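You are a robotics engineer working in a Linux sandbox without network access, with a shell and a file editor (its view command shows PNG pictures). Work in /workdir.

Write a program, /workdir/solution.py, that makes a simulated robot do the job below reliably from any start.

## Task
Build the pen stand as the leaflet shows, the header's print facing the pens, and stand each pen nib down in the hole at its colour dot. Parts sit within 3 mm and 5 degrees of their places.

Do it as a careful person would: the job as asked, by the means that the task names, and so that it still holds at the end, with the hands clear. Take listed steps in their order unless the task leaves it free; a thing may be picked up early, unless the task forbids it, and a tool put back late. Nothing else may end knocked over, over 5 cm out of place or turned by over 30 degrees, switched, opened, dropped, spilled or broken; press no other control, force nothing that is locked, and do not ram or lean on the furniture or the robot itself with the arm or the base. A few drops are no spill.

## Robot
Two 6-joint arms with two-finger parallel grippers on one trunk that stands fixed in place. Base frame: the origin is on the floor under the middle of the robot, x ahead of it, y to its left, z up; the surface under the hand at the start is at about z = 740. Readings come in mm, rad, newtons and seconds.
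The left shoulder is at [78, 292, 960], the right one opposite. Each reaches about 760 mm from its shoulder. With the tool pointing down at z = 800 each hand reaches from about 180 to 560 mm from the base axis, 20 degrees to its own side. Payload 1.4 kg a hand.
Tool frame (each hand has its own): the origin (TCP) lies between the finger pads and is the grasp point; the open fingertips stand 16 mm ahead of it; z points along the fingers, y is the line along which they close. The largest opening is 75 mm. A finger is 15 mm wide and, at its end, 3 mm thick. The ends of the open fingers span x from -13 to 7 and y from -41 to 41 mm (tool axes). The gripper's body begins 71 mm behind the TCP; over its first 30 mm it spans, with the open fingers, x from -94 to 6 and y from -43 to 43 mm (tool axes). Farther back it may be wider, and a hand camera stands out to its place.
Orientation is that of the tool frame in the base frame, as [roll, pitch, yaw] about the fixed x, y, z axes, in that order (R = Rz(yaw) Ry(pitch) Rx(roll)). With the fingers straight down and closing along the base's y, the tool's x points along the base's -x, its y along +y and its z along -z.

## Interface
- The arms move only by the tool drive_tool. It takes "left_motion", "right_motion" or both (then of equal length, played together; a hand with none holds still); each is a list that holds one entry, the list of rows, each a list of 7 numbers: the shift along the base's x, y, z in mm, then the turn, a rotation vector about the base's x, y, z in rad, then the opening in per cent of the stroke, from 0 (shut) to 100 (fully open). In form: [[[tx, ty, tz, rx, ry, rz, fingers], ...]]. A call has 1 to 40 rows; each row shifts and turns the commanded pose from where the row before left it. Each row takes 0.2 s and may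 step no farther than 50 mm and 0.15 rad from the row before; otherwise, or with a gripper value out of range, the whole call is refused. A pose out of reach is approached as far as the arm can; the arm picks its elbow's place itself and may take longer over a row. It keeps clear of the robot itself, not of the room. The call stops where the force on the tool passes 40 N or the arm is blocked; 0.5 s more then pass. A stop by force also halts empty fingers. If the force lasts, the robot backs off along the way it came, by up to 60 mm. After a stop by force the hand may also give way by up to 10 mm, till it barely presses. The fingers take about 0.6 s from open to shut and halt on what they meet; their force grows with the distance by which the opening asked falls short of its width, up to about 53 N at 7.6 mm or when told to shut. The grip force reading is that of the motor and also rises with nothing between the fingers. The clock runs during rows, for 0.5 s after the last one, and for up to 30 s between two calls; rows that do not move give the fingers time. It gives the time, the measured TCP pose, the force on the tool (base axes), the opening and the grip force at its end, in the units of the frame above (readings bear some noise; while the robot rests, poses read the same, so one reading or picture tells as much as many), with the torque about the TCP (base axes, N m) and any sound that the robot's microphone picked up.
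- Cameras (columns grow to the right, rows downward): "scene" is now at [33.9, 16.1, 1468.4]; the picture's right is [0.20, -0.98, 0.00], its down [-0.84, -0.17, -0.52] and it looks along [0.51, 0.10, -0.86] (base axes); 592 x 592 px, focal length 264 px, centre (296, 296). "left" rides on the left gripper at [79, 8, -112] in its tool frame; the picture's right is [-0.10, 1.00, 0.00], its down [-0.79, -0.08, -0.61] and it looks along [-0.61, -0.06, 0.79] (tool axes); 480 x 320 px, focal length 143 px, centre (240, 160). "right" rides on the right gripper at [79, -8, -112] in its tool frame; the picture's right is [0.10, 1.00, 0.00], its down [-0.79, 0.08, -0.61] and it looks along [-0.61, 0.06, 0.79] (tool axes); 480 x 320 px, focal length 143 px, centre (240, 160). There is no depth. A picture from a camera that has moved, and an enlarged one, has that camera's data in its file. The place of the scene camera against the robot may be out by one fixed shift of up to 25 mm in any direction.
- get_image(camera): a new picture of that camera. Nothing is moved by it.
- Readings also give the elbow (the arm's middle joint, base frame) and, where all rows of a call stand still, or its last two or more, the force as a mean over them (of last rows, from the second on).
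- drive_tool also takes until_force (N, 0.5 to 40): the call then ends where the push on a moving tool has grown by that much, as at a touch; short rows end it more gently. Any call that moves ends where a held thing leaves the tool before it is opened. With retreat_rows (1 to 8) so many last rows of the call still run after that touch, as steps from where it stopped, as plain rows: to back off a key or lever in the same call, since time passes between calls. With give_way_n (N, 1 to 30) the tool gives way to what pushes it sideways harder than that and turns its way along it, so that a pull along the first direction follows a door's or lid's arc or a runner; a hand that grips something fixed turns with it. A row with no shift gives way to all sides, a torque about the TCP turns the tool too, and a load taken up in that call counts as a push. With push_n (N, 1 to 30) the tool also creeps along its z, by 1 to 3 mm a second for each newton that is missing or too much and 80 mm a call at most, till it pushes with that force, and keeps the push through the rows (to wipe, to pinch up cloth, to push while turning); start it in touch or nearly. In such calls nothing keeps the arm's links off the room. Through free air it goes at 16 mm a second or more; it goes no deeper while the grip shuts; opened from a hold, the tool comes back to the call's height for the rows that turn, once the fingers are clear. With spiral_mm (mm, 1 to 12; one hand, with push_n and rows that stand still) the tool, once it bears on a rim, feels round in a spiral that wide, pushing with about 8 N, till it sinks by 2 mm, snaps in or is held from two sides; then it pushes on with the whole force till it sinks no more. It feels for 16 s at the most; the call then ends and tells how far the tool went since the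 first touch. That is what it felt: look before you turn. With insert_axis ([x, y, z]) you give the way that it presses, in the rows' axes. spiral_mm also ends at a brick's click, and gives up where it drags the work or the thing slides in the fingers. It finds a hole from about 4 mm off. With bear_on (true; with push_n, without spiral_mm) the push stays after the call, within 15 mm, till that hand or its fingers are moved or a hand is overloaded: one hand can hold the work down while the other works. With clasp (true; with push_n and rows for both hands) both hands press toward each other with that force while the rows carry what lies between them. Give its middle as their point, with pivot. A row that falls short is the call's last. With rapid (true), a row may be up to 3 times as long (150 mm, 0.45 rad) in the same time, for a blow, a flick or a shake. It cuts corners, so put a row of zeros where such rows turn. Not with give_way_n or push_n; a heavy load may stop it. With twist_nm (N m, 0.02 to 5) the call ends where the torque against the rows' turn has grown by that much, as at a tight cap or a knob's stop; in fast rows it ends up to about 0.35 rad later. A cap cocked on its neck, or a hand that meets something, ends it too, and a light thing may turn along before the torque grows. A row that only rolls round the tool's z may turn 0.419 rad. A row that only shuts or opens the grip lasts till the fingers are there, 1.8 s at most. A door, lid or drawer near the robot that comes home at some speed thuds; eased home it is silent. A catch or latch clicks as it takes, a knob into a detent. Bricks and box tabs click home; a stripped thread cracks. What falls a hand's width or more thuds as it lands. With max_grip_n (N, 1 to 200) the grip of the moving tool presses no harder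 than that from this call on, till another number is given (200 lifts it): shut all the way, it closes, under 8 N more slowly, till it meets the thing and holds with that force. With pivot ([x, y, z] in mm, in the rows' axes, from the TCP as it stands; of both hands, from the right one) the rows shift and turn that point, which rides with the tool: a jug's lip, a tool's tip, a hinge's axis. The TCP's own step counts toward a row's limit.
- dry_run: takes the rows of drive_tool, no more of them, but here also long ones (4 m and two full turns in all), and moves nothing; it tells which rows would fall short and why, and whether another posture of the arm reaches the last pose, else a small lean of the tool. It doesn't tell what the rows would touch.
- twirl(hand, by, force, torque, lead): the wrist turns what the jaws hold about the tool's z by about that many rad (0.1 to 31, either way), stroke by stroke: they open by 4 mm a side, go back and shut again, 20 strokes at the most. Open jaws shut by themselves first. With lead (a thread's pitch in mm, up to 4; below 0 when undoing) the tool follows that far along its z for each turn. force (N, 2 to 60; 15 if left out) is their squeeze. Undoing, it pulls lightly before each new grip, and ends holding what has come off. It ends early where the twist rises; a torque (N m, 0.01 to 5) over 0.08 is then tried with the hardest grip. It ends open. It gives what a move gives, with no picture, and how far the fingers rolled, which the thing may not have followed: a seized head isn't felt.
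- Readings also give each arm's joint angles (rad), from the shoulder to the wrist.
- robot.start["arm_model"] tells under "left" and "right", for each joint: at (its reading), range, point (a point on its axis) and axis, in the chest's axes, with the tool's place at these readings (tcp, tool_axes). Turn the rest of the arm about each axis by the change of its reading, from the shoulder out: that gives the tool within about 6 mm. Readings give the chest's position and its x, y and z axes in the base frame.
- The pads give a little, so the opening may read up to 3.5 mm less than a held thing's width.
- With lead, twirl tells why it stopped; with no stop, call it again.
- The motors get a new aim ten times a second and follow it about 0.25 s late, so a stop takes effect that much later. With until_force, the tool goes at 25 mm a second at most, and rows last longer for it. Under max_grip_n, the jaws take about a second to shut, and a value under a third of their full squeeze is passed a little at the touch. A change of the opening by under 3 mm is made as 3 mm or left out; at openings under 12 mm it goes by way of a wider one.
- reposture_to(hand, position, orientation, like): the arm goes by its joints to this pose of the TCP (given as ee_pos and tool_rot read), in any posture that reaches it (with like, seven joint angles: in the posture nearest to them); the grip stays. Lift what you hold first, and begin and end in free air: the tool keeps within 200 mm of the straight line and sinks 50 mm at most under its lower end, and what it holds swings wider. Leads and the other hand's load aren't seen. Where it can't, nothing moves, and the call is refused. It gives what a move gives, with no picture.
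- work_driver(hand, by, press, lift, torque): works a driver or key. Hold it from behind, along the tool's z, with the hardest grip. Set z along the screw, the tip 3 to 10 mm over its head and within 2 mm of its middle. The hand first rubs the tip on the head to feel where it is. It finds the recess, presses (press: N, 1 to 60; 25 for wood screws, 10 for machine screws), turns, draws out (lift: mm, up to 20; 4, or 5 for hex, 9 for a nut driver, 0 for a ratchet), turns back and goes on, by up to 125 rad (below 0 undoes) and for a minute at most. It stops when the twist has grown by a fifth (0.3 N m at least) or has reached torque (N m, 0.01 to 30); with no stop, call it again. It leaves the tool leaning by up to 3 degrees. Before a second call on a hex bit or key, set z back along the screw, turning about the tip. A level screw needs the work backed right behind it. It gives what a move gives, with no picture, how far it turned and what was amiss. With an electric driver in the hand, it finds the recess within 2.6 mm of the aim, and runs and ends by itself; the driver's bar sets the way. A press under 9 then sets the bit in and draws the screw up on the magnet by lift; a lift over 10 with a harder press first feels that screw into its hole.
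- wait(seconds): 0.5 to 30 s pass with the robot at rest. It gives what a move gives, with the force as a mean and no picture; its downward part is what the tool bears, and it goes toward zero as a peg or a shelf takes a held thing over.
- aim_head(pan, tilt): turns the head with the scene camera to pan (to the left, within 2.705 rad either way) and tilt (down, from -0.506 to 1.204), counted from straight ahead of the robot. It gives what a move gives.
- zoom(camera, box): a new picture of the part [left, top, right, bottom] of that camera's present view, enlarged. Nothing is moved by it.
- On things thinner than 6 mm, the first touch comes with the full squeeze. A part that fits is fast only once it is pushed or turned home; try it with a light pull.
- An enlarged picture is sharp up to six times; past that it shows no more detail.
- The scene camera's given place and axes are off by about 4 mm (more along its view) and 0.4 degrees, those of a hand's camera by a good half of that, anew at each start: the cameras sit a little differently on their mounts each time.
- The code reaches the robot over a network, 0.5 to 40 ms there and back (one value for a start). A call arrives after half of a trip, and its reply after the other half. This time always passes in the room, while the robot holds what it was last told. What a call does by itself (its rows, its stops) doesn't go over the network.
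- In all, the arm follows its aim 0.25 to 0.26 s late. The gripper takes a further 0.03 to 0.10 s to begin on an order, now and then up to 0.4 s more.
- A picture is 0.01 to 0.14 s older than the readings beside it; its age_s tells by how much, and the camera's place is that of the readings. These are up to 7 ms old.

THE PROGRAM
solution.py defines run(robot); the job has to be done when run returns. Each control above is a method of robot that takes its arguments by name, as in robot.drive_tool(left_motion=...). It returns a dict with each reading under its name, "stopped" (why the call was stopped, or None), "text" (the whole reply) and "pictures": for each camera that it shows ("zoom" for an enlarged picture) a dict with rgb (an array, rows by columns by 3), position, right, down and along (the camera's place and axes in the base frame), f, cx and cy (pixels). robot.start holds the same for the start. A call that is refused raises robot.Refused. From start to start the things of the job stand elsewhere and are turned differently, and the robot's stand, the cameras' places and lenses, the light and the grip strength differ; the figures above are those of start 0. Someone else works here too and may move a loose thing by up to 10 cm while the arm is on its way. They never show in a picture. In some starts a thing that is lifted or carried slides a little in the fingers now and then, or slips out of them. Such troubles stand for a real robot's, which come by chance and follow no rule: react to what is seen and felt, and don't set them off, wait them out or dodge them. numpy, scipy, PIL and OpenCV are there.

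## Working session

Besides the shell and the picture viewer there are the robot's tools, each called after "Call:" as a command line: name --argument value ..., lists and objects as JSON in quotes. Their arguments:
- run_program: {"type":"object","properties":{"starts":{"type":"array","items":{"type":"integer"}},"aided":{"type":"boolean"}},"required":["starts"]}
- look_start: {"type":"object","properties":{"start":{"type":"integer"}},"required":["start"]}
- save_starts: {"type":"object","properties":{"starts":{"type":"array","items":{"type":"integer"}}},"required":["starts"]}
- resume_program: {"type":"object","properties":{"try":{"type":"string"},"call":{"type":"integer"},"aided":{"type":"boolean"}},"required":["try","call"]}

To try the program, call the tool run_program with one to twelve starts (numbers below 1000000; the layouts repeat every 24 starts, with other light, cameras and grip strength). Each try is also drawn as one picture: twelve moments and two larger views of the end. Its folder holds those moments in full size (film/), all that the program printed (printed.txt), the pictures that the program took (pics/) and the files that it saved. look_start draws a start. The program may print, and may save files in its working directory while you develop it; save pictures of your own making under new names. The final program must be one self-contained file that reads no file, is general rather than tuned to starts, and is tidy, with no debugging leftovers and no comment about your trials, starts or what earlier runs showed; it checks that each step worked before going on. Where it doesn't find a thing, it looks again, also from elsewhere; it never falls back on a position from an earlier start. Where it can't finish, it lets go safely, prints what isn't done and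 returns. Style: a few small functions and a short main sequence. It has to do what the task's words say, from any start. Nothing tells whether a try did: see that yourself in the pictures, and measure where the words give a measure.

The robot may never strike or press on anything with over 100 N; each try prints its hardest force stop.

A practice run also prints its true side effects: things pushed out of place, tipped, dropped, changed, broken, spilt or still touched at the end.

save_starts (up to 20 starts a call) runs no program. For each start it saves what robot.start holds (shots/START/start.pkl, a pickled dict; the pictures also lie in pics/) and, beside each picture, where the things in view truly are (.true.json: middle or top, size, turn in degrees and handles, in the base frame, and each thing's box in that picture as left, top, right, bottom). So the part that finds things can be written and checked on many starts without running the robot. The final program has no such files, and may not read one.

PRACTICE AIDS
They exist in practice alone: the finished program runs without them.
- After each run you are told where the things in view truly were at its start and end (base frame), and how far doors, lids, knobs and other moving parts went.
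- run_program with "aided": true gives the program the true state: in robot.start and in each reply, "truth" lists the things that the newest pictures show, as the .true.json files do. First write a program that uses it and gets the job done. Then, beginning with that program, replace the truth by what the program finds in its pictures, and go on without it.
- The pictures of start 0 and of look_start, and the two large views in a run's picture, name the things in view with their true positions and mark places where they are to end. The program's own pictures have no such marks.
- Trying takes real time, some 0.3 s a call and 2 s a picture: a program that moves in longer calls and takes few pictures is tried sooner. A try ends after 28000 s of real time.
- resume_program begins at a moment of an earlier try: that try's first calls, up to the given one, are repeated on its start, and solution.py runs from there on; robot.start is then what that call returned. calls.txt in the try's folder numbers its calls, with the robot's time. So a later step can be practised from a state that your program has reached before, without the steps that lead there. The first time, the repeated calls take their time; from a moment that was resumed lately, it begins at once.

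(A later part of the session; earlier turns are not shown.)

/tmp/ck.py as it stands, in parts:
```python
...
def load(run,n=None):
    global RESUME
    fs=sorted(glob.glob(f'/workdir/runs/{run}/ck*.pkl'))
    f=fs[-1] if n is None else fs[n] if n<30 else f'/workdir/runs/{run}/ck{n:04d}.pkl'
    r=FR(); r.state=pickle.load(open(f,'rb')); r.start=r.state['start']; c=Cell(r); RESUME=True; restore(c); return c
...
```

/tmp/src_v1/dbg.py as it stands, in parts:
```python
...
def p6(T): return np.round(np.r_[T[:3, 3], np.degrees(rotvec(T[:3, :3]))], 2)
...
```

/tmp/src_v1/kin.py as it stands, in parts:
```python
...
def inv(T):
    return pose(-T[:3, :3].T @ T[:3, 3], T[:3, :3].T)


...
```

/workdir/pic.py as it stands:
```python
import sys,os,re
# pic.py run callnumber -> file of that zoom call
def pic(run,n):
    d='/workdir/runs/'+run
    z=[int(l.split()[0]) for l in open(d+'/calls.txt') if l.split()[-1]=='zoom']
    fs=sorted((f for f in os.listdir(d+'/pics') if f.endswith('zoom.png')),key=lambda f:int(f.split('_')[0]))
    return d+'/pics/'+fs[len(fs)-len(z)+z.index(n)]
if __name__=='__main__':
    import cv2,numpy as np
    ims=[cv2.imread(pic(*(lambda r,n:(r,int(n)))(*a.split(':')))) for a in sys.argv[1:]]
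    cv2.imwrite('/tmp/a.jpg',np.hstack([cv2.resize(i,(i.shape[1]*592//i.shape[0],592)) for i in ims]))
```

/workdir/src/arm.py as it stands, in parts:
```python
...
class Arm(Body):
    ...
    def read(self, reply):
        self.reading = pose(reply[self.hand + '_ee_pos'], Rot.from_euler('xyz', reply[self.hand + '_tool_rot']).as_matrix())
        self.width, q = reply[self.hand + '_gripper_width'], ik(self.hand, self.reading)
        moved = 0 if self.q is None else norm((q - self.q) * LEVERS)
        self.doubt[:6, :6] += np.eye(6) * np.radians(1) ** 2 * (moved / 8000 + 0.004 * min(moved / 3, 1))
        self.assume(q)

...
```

```bash
cd /workdir && cat src/job.py src/log.py src/dbg.py; cat lk.py resume.py /tmp/ck.py
```

```text
# ---------------------------------------------------------------- moving and measuring

def posture(arm, x, y, z, yaw, tilt):
    """Joint readings for a pose that is given for the left side."""
    side = -SIGN[arm.hand]
    return arm.joints(pose((x, side * y, z), rz(side * yaw) @ ry(-tilt) @ DOWN))


def go(cell, arm, q, margin=22, polite=False):
    """Take an arm to joint readings by a free way. The other arm makes room if it has to."""
    other = cell.other(arm)
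    beside = np.concatenate([*other.solids(other.q, other.width)])
    obstacles = np.concatenate([cell.obstacles(arm.load), beside])
    for least in (margin, margin / 2)[:1 + polite] if arm.room(q, beside) > 25 else ():
        route = find_route(arm, q, obstacles, least)
        log('   route', arm.hand, route and len(route), least, round(arm.room(arm.q, obstacles)), round(arm.room(q, obstacles)))  #DBG
        if route:
            return arm.sweep(route)
    if polite:
        raise Trouble(f'the {arm.name} finds no free way')
    park(cell, other)
    go(cell, arm, q, margin, polite=True)


def park(cell, arm):
    """Take an arm out of the scene camera's view of the table."""
    q = posture(arm, 170, 480, 1010, 0.87, 0)
    if np.abs(q - arm.q).max() > 0.1:
        go(cell, arm, q, 30, polite=True)


def calibrate(cell, arm):
    """Find how a hand's camera sits against the fingers, and how far the arm's readings are out."""
    go(cell, arm, posture(arm, 290, 200, 1060, -0.2, 0.25), 45)
    fingers = list(arm.fingers.values())
    view = cell.shoot(arm.camera, np.vstack([apply(f.T, f.shape.samples[:, :3]) for f in fingers]))
    fit = Fit([arm.camera], []).add(view, *fingers)
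    snap(cell, fit); log('mount', p6(inv(arm.mount) @ arm.camera.local))  #DBG
    fit.keep()
    things = [t for t in cell.things if t is not cell.block]
    view = cell.shoot(arm.camera, corners(*things))
    fit = Fit([arm], cell.scene()).add(view, *things)
    snap(cell, fit)  #DBG
    if fit.support(*things) < 0.35:
        fit.undo()
        raise Trouble(f'the camera of the {arm.name} does not show the table as expected')
    fit.keep()
    arm.calibrated = True
    log('bias', arm.hand, np.degrees(arm.bias[:6]), arm.bias[6:])  #DBG


def measure(cell, arms, *groups, around=None):
    """Look at groups of things, and make sure that the first of each is about where it is thought to be."""
    for group in groups:
        held = group[0].parent in cell.arms
        group[0].loosen(*((0.4, 0.4) if held else (0.5, (0.05, 0.05, 0.2))))
    fit = look(cell, arms, *groups, around=around)
    for group in groups:
        if fit.support(group[0]) < 0.3:
            fit.undo()
            group[0].lost = group[0].parent not in cell.arms
            raise Trouble(f'the {group[0].name} is not where it was')
    fit.keep()


def offset(A, B, points):
    """How far the points lie apart in two poses, sideways and in height."""
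    d = apply(A, points) - apply(B, points)
    return norm(d[:, :2]).max(), np.abs(d[:, 2]).max()


def lower(arm, T):
    """Lower the tool to T; where it meets a rim it lifts and tries again a little to the side. Tells whether it got there."""
    for shift in ((0, 0, 0), (0, 1.5, 0), (0, -1.5, 0), (1.5, 0, 0), (-1.5, 0, 0)):
        if any(shift):
            arm.trace([up(7) @ T, up(7) @ T @ pose(shift), up(6) @ T @ pose(shift)], SHAKE)
        arm.slide(T @ pose(shift), 3, SHAKE)
        log('    lower', shift, p6(inv(T) @ arm.T), round(arm.T[2, 3] - T[2, 3], 1))  #DBG
        if arm.T[2, 3] - T[2, 3] < 2.5:
            return True
    return False


def take_hold(cell, arm, thing, grasp, opening):
    """Bring the open fingers round a thing, looking on the way, and shut them."""
    holder = cell.group(thing.parent or thing)
    arm.grip(opening)
    go(cell, arm, arm.joints(thing.T @ grasp @ back(BACK)))
    for distance in (14, 0):
        measure(cell, [arm], holder, around=apply(thing.T @ grasp, box(*[(-60, 60)] * 3).corners) if not distance else None)
        if distance:
            arm.settle(thing.T @ grasp @ back(distance), 2)
    if thing in cell.parts:
        arm.settle(thing.T @ grasp, 1.3, tries=3)
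    else:
        arm.settle(thing.T @ grasp @ back(7), 0.8)
        if not lower(arm, up(-1.5) @ thing.T @ grasp):
            raise Trouble(f'the fingers do not get round the rim of the {thing.name}')
    log('   at grasp', p6(inv(thing.T @ grasp) @ arm.T))  #DBG
    arm.grip(0)
    log('   width', thing.name, arm.width)  #DBG
    if not arm.holds(thing):
        arm.grip(opening)
        raise Trouble(f'the fingers missed the {thing.name}')


def let_go(arm, opening):
    arm.relax()
    arm.grip(opening)
    arm.load = None
    arm.slide(arm.T @ back(BACK), 7, SHAKE)


# ---------------------------------------------------------------- the steps of the job

def slide(cell, thing, goal):
    """Pinch a thing's rim and slide it over the table, stroke by stroke."""
    marks = rect(0, 0, 150, 150, 0)
    for _ in range(5):
        if offset(thing.T, goal, marks)[0] < 6:
            return
        way = plan_glide(cell, thing, goal)
        stroke = way is not None and plan_stroke(cell, thing, way)
        if not stroke:
            break
        arm, grasp, n = stroke
        log('STROKE', thing.name, arm.hand, p6(grasp), n, len(way), p6(way[n - 1]))  #DBG
        take_hold(cell, arm, thing, grasp, thing.width + (WIDE if thing is cell.base else 5))
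        arm.trace(way[:n] @ grasp, SHAKE)
        for attempt in range(3):
            T = arm.T @ inv(grasp)
            thing.local, thing.doubt = flat(*T[:2, 3], yaw_of(T)), on_table(4, 3) + spread(0.5, 0.3)
            measure(cell, [arm], cell.group(thing))
            log('   slid', p6(inv(way[n - 1]) @ thing.T))  #DBG
            if attempt == 2 or n < len(way) or offset(thing.T, goal, marks)[0] < 3:
                break
            arm.slide(flat(*goal[:2, 3], yaw_of(goal)) @ inv(flat(*thing.T[:2, 3], yaw_of(thing.T))) @ arm.intended(), 4, SHAKE)
        let_go(arm, thing.width + (WIDE if thing is cell.base else 5))
        thing.local, thing.doubt = flat(*thing.T[:2, 3], yaw_of(thing.T)), on_table(2, 1)
        measure(cell, [arm], cell.group(thing))
    raise Trouble(f'the {thing.name} cannot be slid to where it is needed')


def pick(cell, part, goal):
    """Take a part out of its holder, with a grip that also suits its goal."""
    plan = plan_transfer(cell, part, goal)
    if not plan:
        raise Trouble(f'no hand can take the {part.name} to its place')
    arm = plan.arm
    log('PICK', part.name, arm.hand, round(plan.ease, 2), p6(plan.before), plan.openings)  #DBG
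    if not arm.load:
        take_hold(cell, arm, part, plan.before, plan.openings[0])
        part.parent, part.local, arm.load, arm.plan = arm, inv(plan.after), part, plan
        part.doubt = spread(2, (2, 2, 0) if part in cell.pens else 2)
        arm.settle(up(part.lift) @ arm.T, 4, pace=5, tries=2)
    return arm


def watch(cell, arm, part, goal):
    """Put the idle hand's camera where it sees a part go in."""
    for q in plan_watch(cell, arm, part, goal):
        with contextlib.suppress(Trouble):
            return q is arm.q or go(cell, arm, q, polite=True)


def seat(cell, arm, part):
    """Bring a held part over its slots by sight and lower it into them."""
    def tool(height):
        return up(height) @ cell.base.T @ part.place @ inv(part.local)

    def check(height):
        measure(cell, cell.arms, cell.group(cell.base), [part])
        log('   part off', height, p6(inv(up(height) @ cell.base.T @ part.place) @ part.T), 'in hand', p6(part.local @ arm.plan.after))  #DBG
        return offset(part.T, up(height) @ cell.base.T @ part.place, part.guides)

    hover = part.depth + 4
    check(part.approach[2, 3])
    for attempt in range(3):
        for n in range(4):
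            arm.settle(tool(hover + 3 * (n == 0)), 1.2 if n == 0 else 0.6, apply(part.local, part.guides), pace=5, tries=3)
            if check(hover)[0] < 0.7 and n:
                break
        if all(lower(arm, tool(height)) for height in np.linspace(part.depth - 5, part.fall, 1 + part.depth // 30)):
            arm.slide(tool(part.fall - 2), 3, SHAKE)
            aside, above = check(0)
            if aside < 2.5 and above < part.fall + 2:
                return
        arm.slide(tool(hover + 3), 4, SHAKE)
        part.loosen(2, (2, 2, 0) if part in cell.pens else 2)
        check(hover)
    raise Trouble(f'the {part.name} does not go in')


def insert(cell, part):
    """Put a part into the stand, and see that it sits there."""
    arm = pick(cell, part, cell.base.T @ part.place)
    measure(cell, [arm], [part])
    log('   in hand', p6(part.local @ arm.plan.after), arm.width)  #DBG
    go(cell, arm, arm.joints(cell.base.T @ part.place @ part.approach @ inv(part.local)))
    watch(cell, cell.other(arm), part, cell.base.T @ part.place)
    part.loosen(1.5, (1.5, 1.5, 0) if part in cell.pens else 1.5)
    seat(cell, arm, part)
    part.attach(cell.base)
    let_go(arm, arm.plan.openings[1])
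    part.local, part.doubt = part.place, spread((0.7, 0.7, 2), (1.5, 1.5, 0 if part in cell.pens else 0.5))
    measure(cell, cell.arms, cell.group(cell.base))
    log('SEATED', part.name, p6(inv(part.place) @ part.local))  #DBG
    if max(offset(part.local, part.place, part.guides)) > 2.7:
        log('NOT HOME')  #DBG


def put_aside(cell, part, goal):
    """Set a part down on the table."""
    arm = pick(cell, part, goal)
    go(cell, arm, arm.joints(up(part.lift) @ goal @ inv(part.local)))
    measure(cell, [arm], [part])
    arm.settle(up(8) @ goal @ inv(part.local), 2)
    arm.slide(up(-2) @ goal @ inv(part.local), 3, SHAKE)
    part.parent, part.local, part.doubt = None, goal, on_table(3, 2)
    let_go(arm, arm.plan.openings[1])
    measure(cell, [arm], [part])


def match_pens(cell):
    """Give each pen the hole whose dot has its colour, and put the pens in the leaflet's order: the back row first."""
    for arm in cell.arms:
        park(cell, arm)
    spots = [(cell.header, (x, -1.5, 115), 5) for x in BACK_HOLES] + [(cell.base, (x, -70, 11), 3) for x in FRONT_HOLES]
    spots = [apply(thing.T, np.add(p, [r * np.array([np.cos(a), 0, np.sin(a)]) for a in range(12)])) for thing, p, r in spots]
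    caps = [apply(pen.T, [(0, 0, z) for z in range(124, 143, 2)]) for pen in cell.pens]
    dots, tints = ([view.colour(points) for view in [cell.shoot(cell.eye, np.vstack(sets))] for points in sets] for sets in (spots, caps))
    log('dots', np.round(dots).tolist(), 'caps', np.round(tints).tolist())  #DBG
    cost = norm(np.array([chroma(c) for c in dots])[:, None] - [chroma(c) for c in tints])
    order, holes = linear_sum_assignment(cost)[1], [(pen.place, pen.depth) for pen in cell.pens]
    log('order', order, cost.round(2).tolist())  #DBG
    cell.parts[6:] = cell.pens = [cell.pens[k] for k in order]
    for pen, k, hole in zip(cell.pens, order, holes):
        pen.tint, (pen.place, pen.depth) = tints[k], hole


def arrange(cell):
    """Slide the base to where the arms can do all that is left."""
    spot, wait = plan_layout(cell)
    if wait is not None:
        put_aside(cell, cell.block, wait)
    slide(cell, cell.base, spot)


def withdraw(cell, arm):
    """Bring a hand out from among the things, with its load if it still has one."""
    arm.relax()
    if arm.load and not arm.holds(arm.load):
        arm.load.parent, arm.load.local, arm.load.lost, arm.load = None, AWAY, True, None
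    if not arm.load and not arm.opening:
        arm.grip(arm.width + 8)
    if arm.room(arm.q, cell.obstacles(arm.load)) < 8:
        with contextlib.suppress(Trouble):
            arm.slide(up(25) @ arm.T if arm.load else arm.T @ back(30), 6, SHAKE)


def build(cell):
    """Do what is left of the job, in the leaflet's order."""
    for step in (withdraw, park) if cell.surveyed else (park,):
        for arm in cell.arms:
            step(cell, arm)
    review(cell) if cell.surveyed else survey(cell)
    for arm in cell.arms:
        if not arm.calibrated:
            calibrate(cell, arm)
    if cell.block.parent is not cell.base:
        arrange(cell)
    while todo := [part for part in cell.parts if part.parent is not cell.base]:
        checkpoint(cell)  #DBG
        if todo[0] is cell.header and cell.header.parent is cell.rack:
            slide(cell, cell.rack, plan_rack(cell)[1])
        if todo[0].tint is None:
            match_pens(cell)
        else:
            insert(cell, todo[0])
    for arm in cell.arms:
        park(cell, arm)


def run(robot):
    robot = Counting(robot)  #DBG
    cell = Cell(robot)
    restore(cell)  #DBG
    for _ in range(4):
        try:
            return build(cell)
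        except (Trouble, robot.Refused) as trouble:
            print(f'Taking stock, as {trouble}.')
            log('TROUBLE', trouble, 'call', robot.n)  #DBG
    print('Not done:', ', '.join(part.name for part in cell.parts if part.parent is not cell.base))
_LOG=[]
def log(*a):
    with open('log.txt','a') as f: print(*a,file=f)
_N=[0]
def snap(cell, fit):
    views=list({id(e.view):e.view for e in fit.sets}.values()); ims=[draw(v,fit,s=1) for v in views]
    ims=[cv2.resize(i,(i.shape[1]*400//i.shape[0],400),interpolation=cv2.INTER_AREA if i.shape[0]>400 else cv2.INTER_CUBIC) for i in ims]
    _N[0]+=1; cv2.imwrite('look%03d.jpg'%_N[0],np.hstack(ims),[cv2.IMWRITE_JPEG_QUALITY,88])
    bodies=list({id(e.body):e.body for e in fit.sets}.values())
    log('  look',_N[0],' '.join('%s:%s'%(b.name.replace(' ','')[:9],'/'.join('%d'%(100*fit.support(b,view=v)) for v in views)) for b in bodies),'z %.1f'%norm(fit.z))
RESUME=None
class Counting:
    def __init__(s,r):
        s.r,s.n,s.Refused,s.start,s.t=r,0,r.Refused,r.start,0
        if RESUME:
            s.state=pickle.loads(__import__('base64').b64decode(RESUME)); s.n=s.state['n']; s.start=s.state['start']; _N[0]=s.state['N']
    def __getattr__(s,k):
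        f=getattr(s.r,k)
        def g(**kw):
            out=f(**kw); s.n+=1; s.t=out.get('time',s.t); return out
        return g
def _bodies(cell): return cell.things+cell.arms+[a.camera for a in cell.arms]+[cell.head]
_KEYS=('local','doubt','bias','aim','trim','q','width','opening','home','lost','calibrated','reading','mount','tint')
def checkpoint(cell):
    B=_bodies(cell); idx=lambda b: None if b is None else [i for i,x in enumerate(B) if x is b][0]
    st=cell.robot.start; st={k:v for k,v in st.items() if k!='truth'}; st['pictures']={c:dict(p,rgb=np.zeros_like(p['rgb'])) for c,p in st['pictures'].items()}
    S=dict(n=cell.robot.n,N=_N[0],start=st,order=[idx(p) for p in cell.pens],
           bodies=[dict({k:getattr(b,k) for k in _KEYS if hasattr(b,k) and not (k=='width' and b not in cell.arms)},parent=idx(b.parent)) for b in B])
    pickle.dump(S,open('ck%04d.pkl'%cell.robot.n,'wb')); log('CHECKPOINT',cell.robot.n,'t',cell.robot.t)
def restore(cell):
    if not RESUME: return
    S=cell.robot.state; B=_bodies(cell)
    for b,d in zip(B,S['bodies']):
        for k,v in d.items(): setattr(b,k,(None if v is None else B[v]) if k=='parent' else v)
    holes=[(p.place,p.depth) for p in cell.pens]
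    cell.parts[6:]=cell.pens=[B[i] for i in S['order']]
    for p,h in zip(cell.pens,holes): p.place,p.depth=h
    for a in cell.arms: a.assume(a.q)
    cell.surveyed=True
def draw(view, fit=None, bodies=(), scene=(), s=2):
    im = cv2.resize(view.rgb[..., ::-1].astype(np.uint8), None, fx=s, fy=s, interpolation=cv2.INTER_CUBIC)
    def pt(u): return tuple(int(v) for v in np.round(((u + .5) * s - .5) * 16).clip(-1e5, 1e5))
    for e in (fit.sets if fit else []):
        if e.view is view:
            for u, t, h in zip(e.uv, e.tangent, e.hits):
                cv2.line(im, pt(u - t), pt(u + t), (0, 255, 0) if h else (0, 0, 255), 1, cv2.LINE_AA, 4)
    for b in bodies:
        e = Edges(view, b, scene)
        for u, t in zip(e.uv, e.tangent): cv2.line(im, pt(u - t), pt(u + t), (0, 255, 255), 1, cv2.LINE_AA, 4)
    return im
def draw_solids(im, view, bodies, s=2):
    for b in bodies:
        for so in b.shape.solids:
            W = apply(b.T, so.corners)
            if apply(inv(view.camera.T), W)[:, 2].min() < 5: continue
            cv2.polylines(im, [cv2.convexHull((((view.project(W) + .5) * s - .5)).astype(np.int32))], True, (255, 0, 255), 1)
    return im
def p6(T): return np.round(np.r_[T[:3, 3], np.degrees(rotvec(T[:3, :3]))], 2)
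np.set_printoptions(suppress=True, linewidth=200, precision=2)
import json, pickle, time
def true_things(st):
    T={}
    for c in ('scene','left','right'):
        for t in json.load(open(f'/workdir/shots/{st%24}/pics/000_{c}.true.json'))['things']: T[(t['name'],tuple(t['centre']))]=t
    return [T[k] for k in sorted(T)]
def true_pose(st,n): return [flat(*t['centre'][:2],np.radians(t['yaw'])) for t in true_things(st) if n in t['name']][0]
def load_pic(f):
    p=json.load(open(f[:-4]+'.json')); p['rgb']=cv2.imread(f)[...,::-1]; return p
import sys,cv2,numpy as np
# lk.py run n1 n2 ... : stack look pictures
d='/workdir/runs/'+sys.argv[1]
ims=[cv2.imread(f'{d}/look{int(n):03d}.jpg') for n in sys.argv[2:]]
W=max(i.shape[1] for i in ims)
if W<=700:
    ims=[np.pad(i,((0,0),(0,W-i.shape[1]),(0,0))) for i in ims]+[np.zeros((400,W,3),np.uint8)]*(len(ims)%2)
    out=np.vstack([np.hstack(ims[k:k+2]) for k in range(0,len(ims),2)])
else: out=np.vstack([np.pad(i,((0,0),(0,W-i.shape[1]),(0,0))) for i in ims])
cv2.imwrite('/tmp/a.jpg',out,[cv2.IMWRITE_JPEG_QUALITY,92])
import sys,base64,zlib,re
# python3 resume.py runs/017_start1/ck0123.pkl : embed a checkpoint in the dev solution.py
s=open('/workdir/solution.py').read()
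b=base64.b64encode(zlib.compress(open(sys.argv[1],'rb').read())).decode()
s=s.replace('RESUME=None','RESUME=%r'%b).replace("__import__('base64').b64decode(RESUME)","__import__('zlib').decompress(__import__('base64').b64decode(RESUME))")
open('/workdir/solution.py','w').write(s)
import sys,glob
sys.path.insert(0,'/workdir')
for f in ('kin','shapes','vis','arm','cell','plan','job','dbg','log'): exec(open(f'/workdir/src/{f}.py').read())
from pic import pic
log=lambda *a:0
snap=lambda *a:0
class FR: pass
def load(run,n=None):
    global RESUME
    fs=sorted(glob.glob(f'/workdir/runs/{run}/ck*.pkl'))
    f=fs[-1] if n is None else fs[n] if n<30 else f'/workdir/runs/{run}/ck{n:04d}.pkl'
    r=FR(); r.state=pickle.load(open(f,'rb')); r.start=r.state['start']; c=Cell(r); RESUME=True; restore(c); return c
def view_of(c,run,n,cam=None): return View(load_pic(pic(run,n)),cam or c.eye)
```

```bash
cd /workdir && ls runs/017_start24 | head -30; ls runs/017_start24/film; cat runs/017_start24/printed.txt; grep -v "settle\|route" runs/017_start24/log.txt | head -150
```

```text
calls.txt
ck0039.pkl
ck0096.pkl
ck0151.pkl
ck0204.pkl
ck0272.pkl
ck0326.pkl
ck0368.pkl
ck0373.pkl
ck0426.pkl
ck0478.pkl
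ck0532.pkl
ck0584.pkl
film
film.png
log.txt
look001.jpg
look002.jpg
look003.jpg
look004.jpg
look005.jpg
look006.jpg
look007.jpg
look008.jpg
look009.jpg
look010.jpg
look011.jpg
look012.jpg
look013.jpg
look014.jpg
00_0s.png
01_50s.png
02_77s.png
03_125s.png
04_184s.png
05_231s.png
06_331s.png
07_422s.png
08_587s.png
09_809s.png
10_899s.png
11_1027s.png
find base [0.94 0.72 0.71 0.49] [461.35 101.51 740.     0.    -0.   -82.55]
find base [0.94 0.65] [460.88 103.03 740.     0.    -0.   -82.62]
find rack [0.85 0.58 0.57 0.55] [397.49 427.33 740.     0.     0.   -96.52]
find rack [0.84 0.34] [395.59 424.32 740.     0.     0.   -96.5 ]
find plate rest [0.73 0.7  0.47 0.47] [ 315.32 -114.72  740.     -0.     -0.    -95.65]
find plate rest [0.82 0.79] [ 313.98 -112.1   740.     -0.     -0.    -95.71]
find pen block [0.84 0.83 0.83 0.82] [ 494.72 -208.42  740.      0.      0.   -111.98]
find pen block [0.85 0.85] [ 491.01 -208.03  740.      0.      0.   -111.94]
find leaflet [0.83 0.71 0.39 0.39] [598.25 177.08 740.    -0.    -0.   -95.38]
find leaflet [0.8  0.52] [600.76 166.38 740.    -0.     0.   -95.36]
find step block [0.94 0.94 0.53 0.5 ] [ 310.35  160.55  740.      0.     -0.   -113.61]
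find step block [0.93 0.93] [307.88 160.45 740.    -0.    -0.    66.39]
survey [  25.9    17.3  1452.05    0.17    0.22   -0.  ] [0.97 0.94 0.74 0.95 0.   0.91 0.91 0.95 0.95 0.95 0.93 0.82 0.82 0.84 0.81 0.82]
  look 1 :81 :83 z 1.2
mount [ 0.92 -1.34 -0.32 -0.    0.03  0.03]
  look 2 base:95 rack:89 platerest:62 penblock:91 leaflet:53 rightside:90 leftsidep:91 header:87 frontplat:94 backplate:95 pen:77 pen:89 pen:90 pen:88 pen:82 z 1.8
bias left [ 0.11  0.36  0.51  1.72  0.2  -2.58] [15.38  4.4  -1.12]
  look 3 :83 :83 z 2.2
mount [ 2.64  1.19 -0.94 -0.01 -0.01 -0.1 ]
  look 4 base:96 rack:93 platerest:76 penblock:93 leaflet:16 rightside:81 leftsidep:85 header:92 frontplat:91 backplate:94 pen:84 pen:81 pen:89 pen:86 pen:81 z 1.5
bias right [ 0.1   0.06  0.07 -1.17  2.85 -0.56] [ 1.    7.68 -0.93]
   layout [460.12 103.57 740.    -0.     0.   -82.64] 0.07
   no plan for back plate
   layout [440. 140. 740.  -0.  -0. -93.] 0
   no plan for back plate
   layout [460. 160. 740.   0.   0. -84.] 0
   no plan for back plate
   layout [440. 160. 740.  -0.  -0. -93.] 0
   no plan for back plate
   layout [460. 140. 740.   0.   0. -84.] 0
   no plan for back plate
   layout [460. 140. 740.  -0.  -0. -93.] 0
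   no plan for back plate
   layout [480. 160. 740.   0.   0. -84.] 0
   no plan for back plate
   layout [460. 160. 740.  -0.  -0. -93.] 0
   no plan for back plate
   layout [440. 120. 740.  -0.  -0. -93.] 0
   no plan for back plate
   layout [480. 140. 740.   0.   0. -84.] 0
   no plan for back plate
   layout [ 440.  140.  740.   -0.   -0. -102.] 0
   no plan for header
   layout [460. 120. 740.   0.   0. -84.] 0
   no plan for back plate
   layout [480. 140. 740.  -0.  -0. -93.] 0
   no plan for back plate
   layout [ 460.  140.  740.   -0.   -0. -102.] 0
   no plan for header
   layout [460. 120. 740.  -0.  -0. -93.] 0
   no plan for back plate
   layout [480. 160. 740.  -0.  -0. -93.] 0
   no plan for back plate
   layout [ 480.  140.  740.   -0.   -0. -102.] 0
   no plan for back plate
   layout [ 440.  120.  740.   -0.   -0. -102.] 0
   no plan for header
   layout [440. 100. 740.   0.   0. -84.] 0
   layout [480. 120. 740.   0.   0. -84.] 0.08
   no plan for back plate
   layout [440. 100. 740.  -0.  -0. -93.] 0
   no plan for back plate
   layout [ 420.  120.  740.   -0.   -0. -102.] 0
   no plan for back plate
   layout [ 460.  120.  740.   -0.   -0. -102.] 0
   no plan for header
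   layout [480. 120. 740.  -0.  -0. -93.] 0
   no plan for header
   layout [460. 100. 740.   0.   0. -84.] 0
   no plan for back plate
   layout [ 440.  160.  740.   -0.   -0. -102.] 0
   no plan for header
   layout [460. 160. 740.   0.   0. -75.] 0
   no plan for header
   layout [460. 140. 740.   0.   0. -75.] 0
   no plan for back plate
   layout [440. 180. 740.   0.   0. -84.] 0
   no plan for header
   layout [480. 100. 740.   0.   0. -84.] 0
   no plan for header
   layout [460. 100. 740.  -0.  -0. -93.] 0
   no plan for header
   layout [480. 120. 740.   0.   0. -75.] 0
   no plan for header
   layout [480. 140. 740.   0.   0. -75.] 0
   no plan for back plate
   layout [460. 180. 740.   0.   0. -84.] 0
   no plan for header
   layout [480. 160. 740.   0.   0. -75.] 0
   no plan for header
   layout [480. 100. 740.   0.   0. -75.] 0
STROKE base left [  0.  55.  32.   0. 180.   0.] 6 6 [480. 120. 740.   0.   0. -84.]
  look 5 base:96/95 z 1.2
  look 6 base:95/90 z 2.0
    lower (0, 0, 0) [-0.39 -0.28  0.54  0.2  -0.17 -0.01] -0.5
   at grasp [-0.39 -0.28  2.04  0.2  -0.17 -0.01]
   width base 30.3
  look 7 base:95/92 z 1.3
   slid [ 5.47 -5.1   0.23 -0.    0.01 -0.34]
  look 8 base:95/91 z 1.2
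   slid [ 0.36  0.47  0.29 -0.01  0.01 -0.16]
  look 9 base:95/95 z 1.3
CHECKPOINT 39 t 76.5
PICK right side panel left 0.56 [   0.     14.     96.   -117.56  117.56   18.62] (55, 55)
  look 10 rack:90/89 rightside:88/92 leftsidep:86/93 header:95/78 z 2.1
  look 11 rack:81/80 rightside:82/87 leftsidep:78/86 header:70/69 z 1.6
   at grasp [-0.03  0.04  0.14  0.05 -0.1   0.11]
   width right side panel 4.4
  look 12 rightside:81/90 z 0.9
   in hand [-0.06  0.    0.22 -0.07  0.37  0.12] 4.4
   watch 7 [np.float64(0.357), np.float64(0.4), np.float64(0.446)] False
  look 13 base:96/96/95 rightside:71/84/84 z 3.1
   part off 34.0 [-8.51  5.22 -2.33  0.94  1.35  0.06] in hand [ 0.06 -0.05 -0.29 -0.25 -0.07  0.05]
  look 14 base:97/97/95 rightside:80/84/92 z 2.5
   part off 19 [ 2.09  0.22  2.22 -0.06  0.07 -0.31] in hand [ 0.25 -0.1  -0.02 -0.34 -0.1   0.16]
  look 15 base:96/96/96 rightside:75/88/92 z 1.6
   part off 19 [-1.16 -0.18 -1.    0.01  0.06  0.25] in hand [ 0.36  0.12  0.01 -0.26 -0.12 -0.01]
  look 16 base:96/97/96 rightside:71/85/93 z 1.7
   part off 19 [-0.29  1.78  0.42  0.28  0.11 -0.12] in hand [ 0.57  0.03  0.16 -0.36 -0.17  0.1 ]
  look 17 base:96/96/96 rightside:73/85/92 z 1.7
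   part off 19 [-1.67 -0.11 -3.22 -0.04  0.35  0.35] in hand [ 0.6   0.08  0.15 -0.45 -0.21 -0.02]
    lower (0, 0, 0) [-1.1   0.28 -2.5   0.4  -0.04  0.04] 2.7
    lower (0, 1.5, 0) [-0.08  1.87 -1.81  0.21 -0.15 -0.17] 1.7
  look 18 base:96/97/94 rightside:68/81/81 z 1.3
   part off 0 [-0.73  0.46 -0.79  0.3  -0.3   0.03] in hand [ 0.65  0.15  0.14 -0.5  -0.22 -0.04]
  look 19 base:96/97/91 rightside:72/84/83 z 1.7
SEATED right side panel [-0.68  0.23 -0.24  0.33  0.34 -0.01]
CHECKPOINT 96 t 165.2
PICK left side panel left 0.2 [   0.     28.    116.    127.28 -127.28   -0.  ] (55, 55)
  look 20 rack:93/87 leftsidep:87/90 header:90/75 z 2.5
  look 21 rack:87/85 leftsidep:78/86 header:88/77 z 1.0
   at grasp [ 0.25  0.32 -0.11  0.25  0.38  0.06]
   width left side panel 4.4
  look 22 leftsidep:90/81 z 1.2
   in hand [-1.19 -0.11  1.18 -0.11 -0.13  0.08] 4.4
   watch 11 [np.float64(0.335), np.float64(0.355), np.float64(0.38)] False
  look 23 base:83/96/96 rightside:0/82/82 leftsidep:87/86/91 z 4.7
   part off 34.0 [-6.83  8.05 -1.22  3.21  0.97  0.05] in hand [-0.78 -0.21  1.2  -0.28 -2.96  0.03]
  look 24 base:87/96/95 rightside:0/81/83 leftsidep:89/80/90 z 2.0
   part off 19 [ 1.6   0.52  3.08  0.44  0.07 -0.06] in hand [-0.89 -0.09  1.52 -0.29 -3.09 -0.02]
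  look 25 base:87/96/95 rightside:0/84/85 leftsidep:85/77/89 z 1.6
   part off 19 [ 0.31  1.19 -1.15  0.08 -0.09 -0.01] in hand [-1.06 -0.11  1.68 -0.33 -3.08  0.06]
  look 26 base:87/96/95 rightside:0/85/87 leftsidep:89/75/89 z 1.4
   part off 19 [ 0.24  1.31  2.72  0.28 -0.06 -0.08] in hand [-1.17 -0.13  1.71 -0.34 -3.08  0.11]
  look 27 base:87/96/95 rightside:0/85/84 leftsidep:90/76/89 z 1.8
   part off 19 [-1.03 -0.27 -0.32  0.16  0.01  0.04] in hand [-1.17 -0.09  1.7  -0.4  -3.13  0.14]
    lower (0, 0, 0) [-0.81  1.17 -0.23  0.01  0.01 -0.16] 0.2
  look 28 base:88/96/95 rightside:0/84/77 leftsidep:89/83/87 z 1.4
   part off 0 [-0.33  0.96  0.15  0.08  0.06  0.  ] in hand [-1.05 -0.09  1.62 -0.39 -3.18  0.24]
  look 29 base:87/96/95 rightside:0/84/76 leftsidep:86/85/82 z 2.0
```

View /workdir/runs/017_start24/film.png

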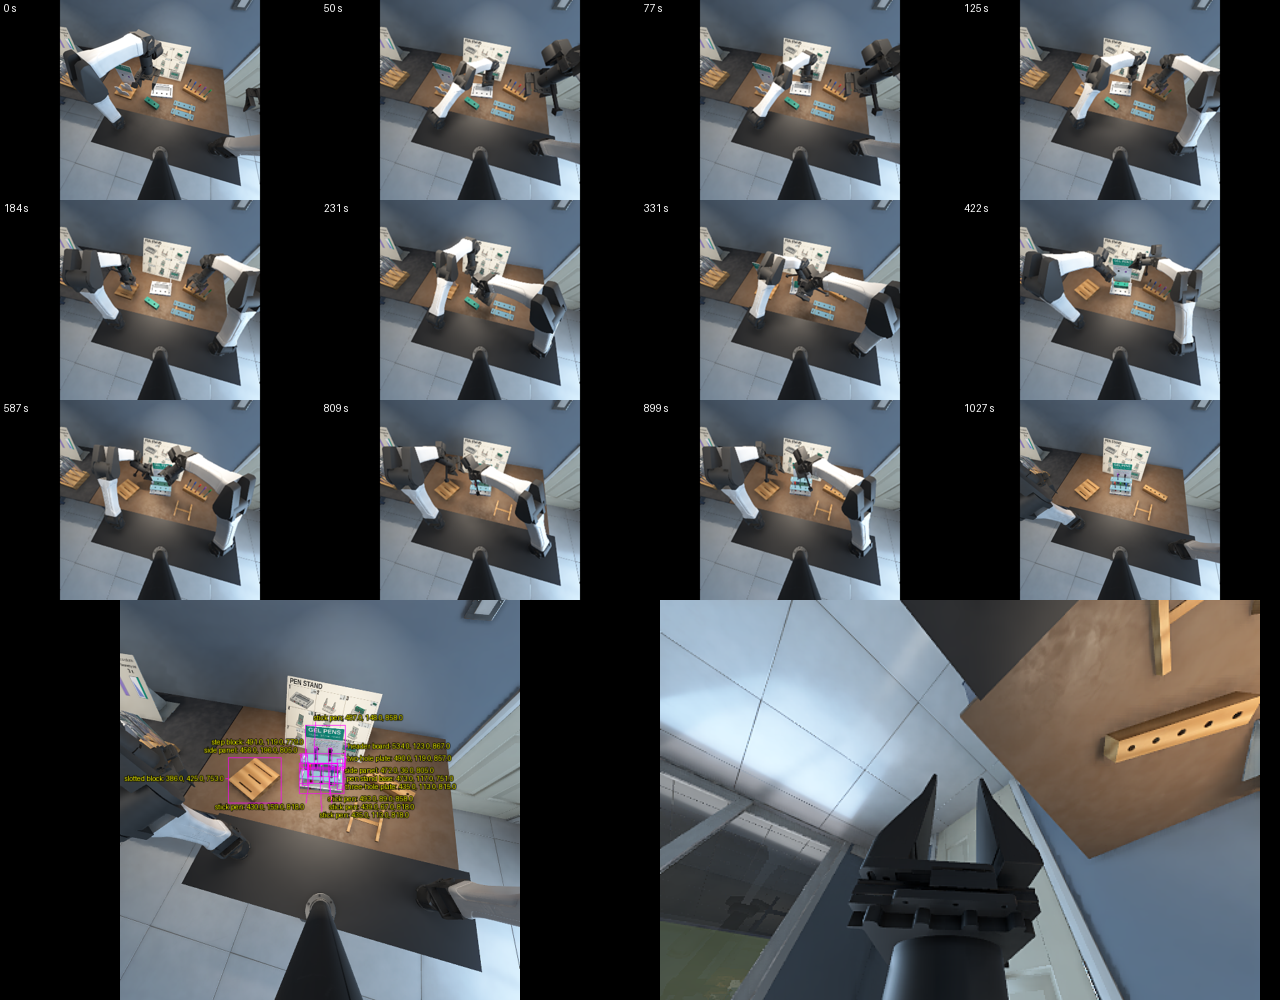

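```bash
cd /workdir && for s in 24 25 26 27 28 29 30 32 33 34; do echo == $s; awk '/PICK header/{f=1} /SEATED header/{print; f=0} f&&/part off|PICK/{l=l"\n"$0} ' runs/017_start$s/log.txt; awk '/PICK header/{f=1} /SEATED header/{f=0} f&&/part off|PICK|lower/{print} ' runs/017_start$s/log.txt | tail -3; done; cat > /tmp/h.py <<'E'
exec(open('/tmp/ck.py').read())
for s in (24,25,26,27,28,29,30,32,33,34):
    out=[]
    for n in range(len(glob.glob(f'/workdir/runs/017_start{s}/ck*.pkl'))):
        c=load(f'017_start{s}',n)
        if c.header.parent is c.base: out.append(p6(inv(c.header.place)@c.header.local)[3])
    print(s,out)
E
python3 /tmp/h.py; ls runs | tr '\n' ' '
```

```text
== 24
SEATED header [ 0.28 -0.28  0.44 -2.76 -0.01 -0.04]
    lower (0, 0, 0) [-2.67  0.15 -0.85 -0.17 -0.45 -0.31] 2.8
    lower (0, 1.5, 0) [ 2.96  0.21 -0.88  0.2  -0.11 -0.1 ] -2.7
   part off 0 [ 0.37 -0.22  1.37 -0.17  0.07 -0.09] in hand [-11.09   0.15  -2.24  -0.12  -0.86   0.39]
== 25
SEATED header [-0.14  0.56 -0.62 -0.36 -0.05 -0.04]
    lower (0, 0, 0) [-4.44 -0.8  -0.9   0.35 -0.73 -0.75] 4.5
    lower (0, 1.5, 0) [-2.    0.14 -0.23  0.17 -0.2  -0.14] 2.0
   part off 0 [-0.38  0.79 -0.37  0.04  0.07 -0.1 ] in hand [-3.1   0.01  1.19  0.07 -0.21 -0.01]
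== 26
SEATED header [ 0.17  0.04 -0.48  2.49 -0.04 -0.27]
   part off 19 [ 0.09 -0.27  2.17 -0.   -0.    0.08] in hand [ 3.36  0.46  4.87 -0.49  3.73 -0.32]
    lower (0, 0, 0) [ 1.78 -0.44  0.09 -0.03 -0.05  0.06] -1.7
   part off 0 [ 0.25 -0.11  0.02 -0.01  0.08 -0.  ] in hand [ 2.75  0.35  4.33 -0.46  3.58 -0.19]
== 27
SEATED header [0.51 0.74 2.97 0.25 0.29 0.32]
    lower (0, 1.5, 0) [ 3.18  1.36 -3.75  0.36  0.73  0.17] 4.9
    lower (0, -1.5, 0) [ 0.65 -1.77 -1.89 -0.01  0.14 -0.21] 1.9
   part off 0 [ 0.4   2.07  1.17  0.57 -0.23  0.07] in hand [ 3.22 -0.74 -1.23  0.64 -0.64  0.05]
== 28
SEATED header [-0.3   0.09  0.38 -2.69 -0.05 -0.31]
   part off 19 [-0.08  0.1  -1.59 -0.12  0.06  0.42] in hand [-1.05  0.1  -1.04 -0.12  0.35  0.35]
    lower (0, 0, 0) [ 0.69  0.34 -0.04  0.08  0.07  0.13] -0.4
   part off 0 [-0.25  0.67  1.15  0.13 -0.04 -0.13] in hand [-0.88 -0.2  -1.12 -0.04  0.34  0.58]
== 29
SEATED header [-0.12  0.28  1.05 -0.01  0.03  0.02]
   part off 19 [-0.18 -0.17 -0.27 -0.04 -0.02 -0.12] in hand [-1.53 -0.15 -1.44 -0.04 -0.19 -0.19]
    lower (0, 0, 0) [ 0.56  0.08  0.31  0.09  0.02 -0.12] -0.6
   part off 0 [ 0.41  0.48  1.27  0.11 -0.21  0.08] in hand [-1.49 -0.12 -1.66 -0.08 -0.19 -0.16]
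== 30
SEATED header [ 0.38 -0.36 -0.07 -2.89  0.01  0.08]
   part off 19 [ 0.55 -0.02  0.35  0.02 -0.05  0.03] in hand [-6.45  0.49 -0.48 -0.32 -0.88  0.33]
    lower (0, 0, 0) [ 0.24  0.18  0.38 -0.09 -0.04  0.05] -0.3
   part off 0 [ 0.53  0.1   0.18 -0.06 -0.01 -0.04] in hand [-6.53  0.53 -0.98 -0.34 -0.91  0.29]
== 32
SEATED header [-0.36  0.54 -7.11 -2.43  0.05  0.01]
   part off 19 [ 0.24  0.49  0.38  0.2  -0.16  0.04] in hand [ 1.16  0.28  0.72  0.31 -0.1   0.01]
    lower (0, 0, 0) [-1.45  0.1  -0.86 -0.08 -0.17 -0.58] 1.6
   part off 0 [-0.4   2.17  1.42  0.5   0.23 -0.02] in hand [ 1.78  0.25  0.19  0.25 -0.11  0.01]
== 33
SEATED header [ 0.43  0.16 -0.72 -0.6  -0.78  0.25]
   part off 19 [-0.1  -2.06 -2.02 -0.42  0.16  0.03] in hand [ 1.37  0.1   0.07 -0.2  -0.11  0.19]
    lower (0, 0, 0) [-0.05  0.18  0.49  0.13  0.03  0.09] -0.4
   part off 0 [ 0.54  0.57 -0.2   0.21 -0.21  0.02] in hand [ 1.29  0.12  0.11 -0.22 -0.07  0.15]
== 34
SEATED header [ 0.1   0.01 -0.93  2.38 -0.08 -0.22]
   part off 19 [ 0.65  0.5   0.1  -0.05 -0.11 -0.02] in hand [-1.18  0.27  0.16 -0.12  0.29  0.07]
    lower (0, 0, 0) [ 0.44  0.2  -0.59 -0.12 -0.12 -0.18] -0.1
   part off 0 [ 0.11  0.32  0.22  0.07 -0.    0.03] in hand [-1.29  0.37  0.37 -0.1   0.37  0.05]
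24 [np.float64(-2.76), np.float64(-2.78), np.float64(-2.85), np.float64(-2.85), np.float64(-2.89), np.float64(-2.96), np.float64(-3.02), np.float64(-3.01)]
25 [np.float64(-0.36), np.float64(-0.4), np.float64(-0.39), np.float64(-0.39), np.float64(-0.44), np.float64(-0.46), np.float64(-0.44), np.float64(-0.42)]
26 [np.float64(2.49), np.float64(2.44), np.float64(2.44), np.float64(2.44), np.float64(2.44)]
27 [np.float64(0.25), np.float64(0.29), np.float64(0.23), np.float64(0.23), np.float64(0.2), np.float64(0.17), np.float64(0.12), np.float64(0.12)]
28 [np.float64(-2.69), np.float64(-2.7), np.float64(-2.72), np.float64(-2.72), np.float64(-2.72), np.float64(-2.79), np.float64(-2.8), np.float64(-2.83)]
29 [np.float64(-0.01), np.float64(-0.07), np.float64(-0.02), np.float64(-0.02), np.float64(-0.11), np.float64(-0.09), np.float64(-0.11), np.float64(-0.04), np.float64(0.16)]
30 [np.float64(-2.89), np.float64(-2.92), np.float64(-2.84), np.float64(-2.84), np.float64(-2.82), np.float64(-2.75), np.float64(-2.87), np.float64(-2.86)]
32 [np.float64(-2.43), np.float64(-2.5), np.float64(-2.72), np.float64(-2.72), np.float64(-2.72), np.float64(-2.74), np.float64(-2.85), np.float64(-2.92)]
33 [np.float64(-0.6), np.float64(-0.66), np.float64(-0.64), np.float64(-0.64), np.float64(-0.59), np.float64(-0.55), np.float64(-0.54), np.float64(-0.59), np.float64(-0.65)]
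34 [np.float64(2.38), np.float64(2.39), np.float64(2.39), np.float64(2.39), np.float64(2.39)]
002_start1 004_start0 005_start0 006_start0 006_start22 007_start0 007_start22 008_start0 008_start14 008_start16 008_start22 009_start22 010_start14 011_start17 012_start1 012_start12 012_start16 013_start1 013_start12 013_start16 014_start1 014_start12 014_start16 014_start23 015_start1 015_start12 015_start16 015_start17 015_start23 016_start1 017_start24 017_start25 017_start26 017_start27 017_start28 017_start29 017_start30 017_start31 017_start32 017_start33 017_start34 017_start35 
```

```bash
cd /workdir && for d in runs/015*; do echo $d; cat $d/printed.txt | tail -3; grep -i "left the\|leaves\|slip\|thud" $d/calls.txt | head -5; done; head -20 runs/017_start24/calls.txt | cut -c1-250
```

```text
runs/015_start1
  File "solution.py", line 1349, in seat
    raise Trouble(f'the {part.name} does not go in')
<run_path>.Trouble: the step block does not go in
runs/015_start12
  File "solution.py", line 1224, in measure
    raise Trouble(f'the {group[0].name} is not where it was')
<run_path>.Trouble: the base is not where it was
runs/015_start16
  File "solution.py", line 1349, in seat
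    raise Trouble(f'the {part.name} does not go in')
<run_path>.Trouble: the step block does not go in
runs/015_start17
  File "solution.py", line 1349, in seat
    raise Trouble(f'the {part.name} does not go in')
<run_path>.Trouble: the step block does not go in
runs/015_start23
  File "solution.py", line 661, in play
    raise Trouble(f'the {self.name} stopped: {why}')
<run_path>.Trouble: the left hand stopped: stopped in row 7 (left hand): the held thing left the tool; the commanded pose is now the measured one
1 3.9 s drive_tool
2 6.8 s drive_tool
3 6.8 s zoom
4 9.2 s zoom
5 12.7 s zoom
6 15.6 s zoom
7 19.1 s zoom
8 21.0 s zoom
9 22.8 s zoom
10 27.3 s drive_tool
11 27.4 s zoom
12 27.4 s zoom
13 31.1 s drive_tool
14 31.1 s zoom
15 31.1 s zoom
16 43.1 s drive_tool
17 46.8 s drive_tool
18 46.8 s zoom
19 46.8 s zoom
20 49.9 s drive_tool
```

```bash
cd /workdir && tail -12 runs/015_start23/log.txt; tail -5 runs/015_start23/calls.txt; ls runs/015_start23/film
```

```text
  look 31 stepblock:84/76 z 1.8
    settle left [-0.73 -2.26 -0.3   0.14 -0.09 -0.14] 2.4 [0. 0. 0. 0. 0. 0.]
    settle left [-0.87 -1.01 -0.12  0.32  0.03  0.02] 1.4 [-0.08  0.18 -0.21  0.    0.07 -0.14]
  look 32 stepblock:82/73 z 1.1
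    settle left [-0.29 -0.85 -0.24  0.06  0.21 -0.09] 0.9 [-0.08  0.18 -0.21  0.    0.07 -0.14]
   at grasp [-0.29 -0.85 -0.24  0.06  0.21 -0.09]
   width step block 41.6
    settle left [ 2.63 -3.24  1.24  0.71  0.54 -0.19] 4.6 [-0.08  0.18 -0.21  0.    0.07 -0.14]
    settle left [ 0.39 -1.84  2.07  0.43  0.14 -0.11] 2.9 [-0.07  0.04 -0.28 -0.3  -0.07 -0.08]
  look 33 stepblock:90/82 z 1.2
   in hand [-0.57  0.11  0.33  0.09 -0.66  0.19] 41.6
   route left 2 22 23 12
162 236.3 s drive_tool
163 238.5 s drive_tool
164 238.5 s zoom
165 238.5 s zoom
166 240.6 s drive_tool
00_0s.png
01_19s.png
02_40s.png
03_58s.png
04_78s.png
05_94s.png
06_113s.png
07_129s.png
08_155s.png
09_187s.png
10_208s.png
11_241s.png
```

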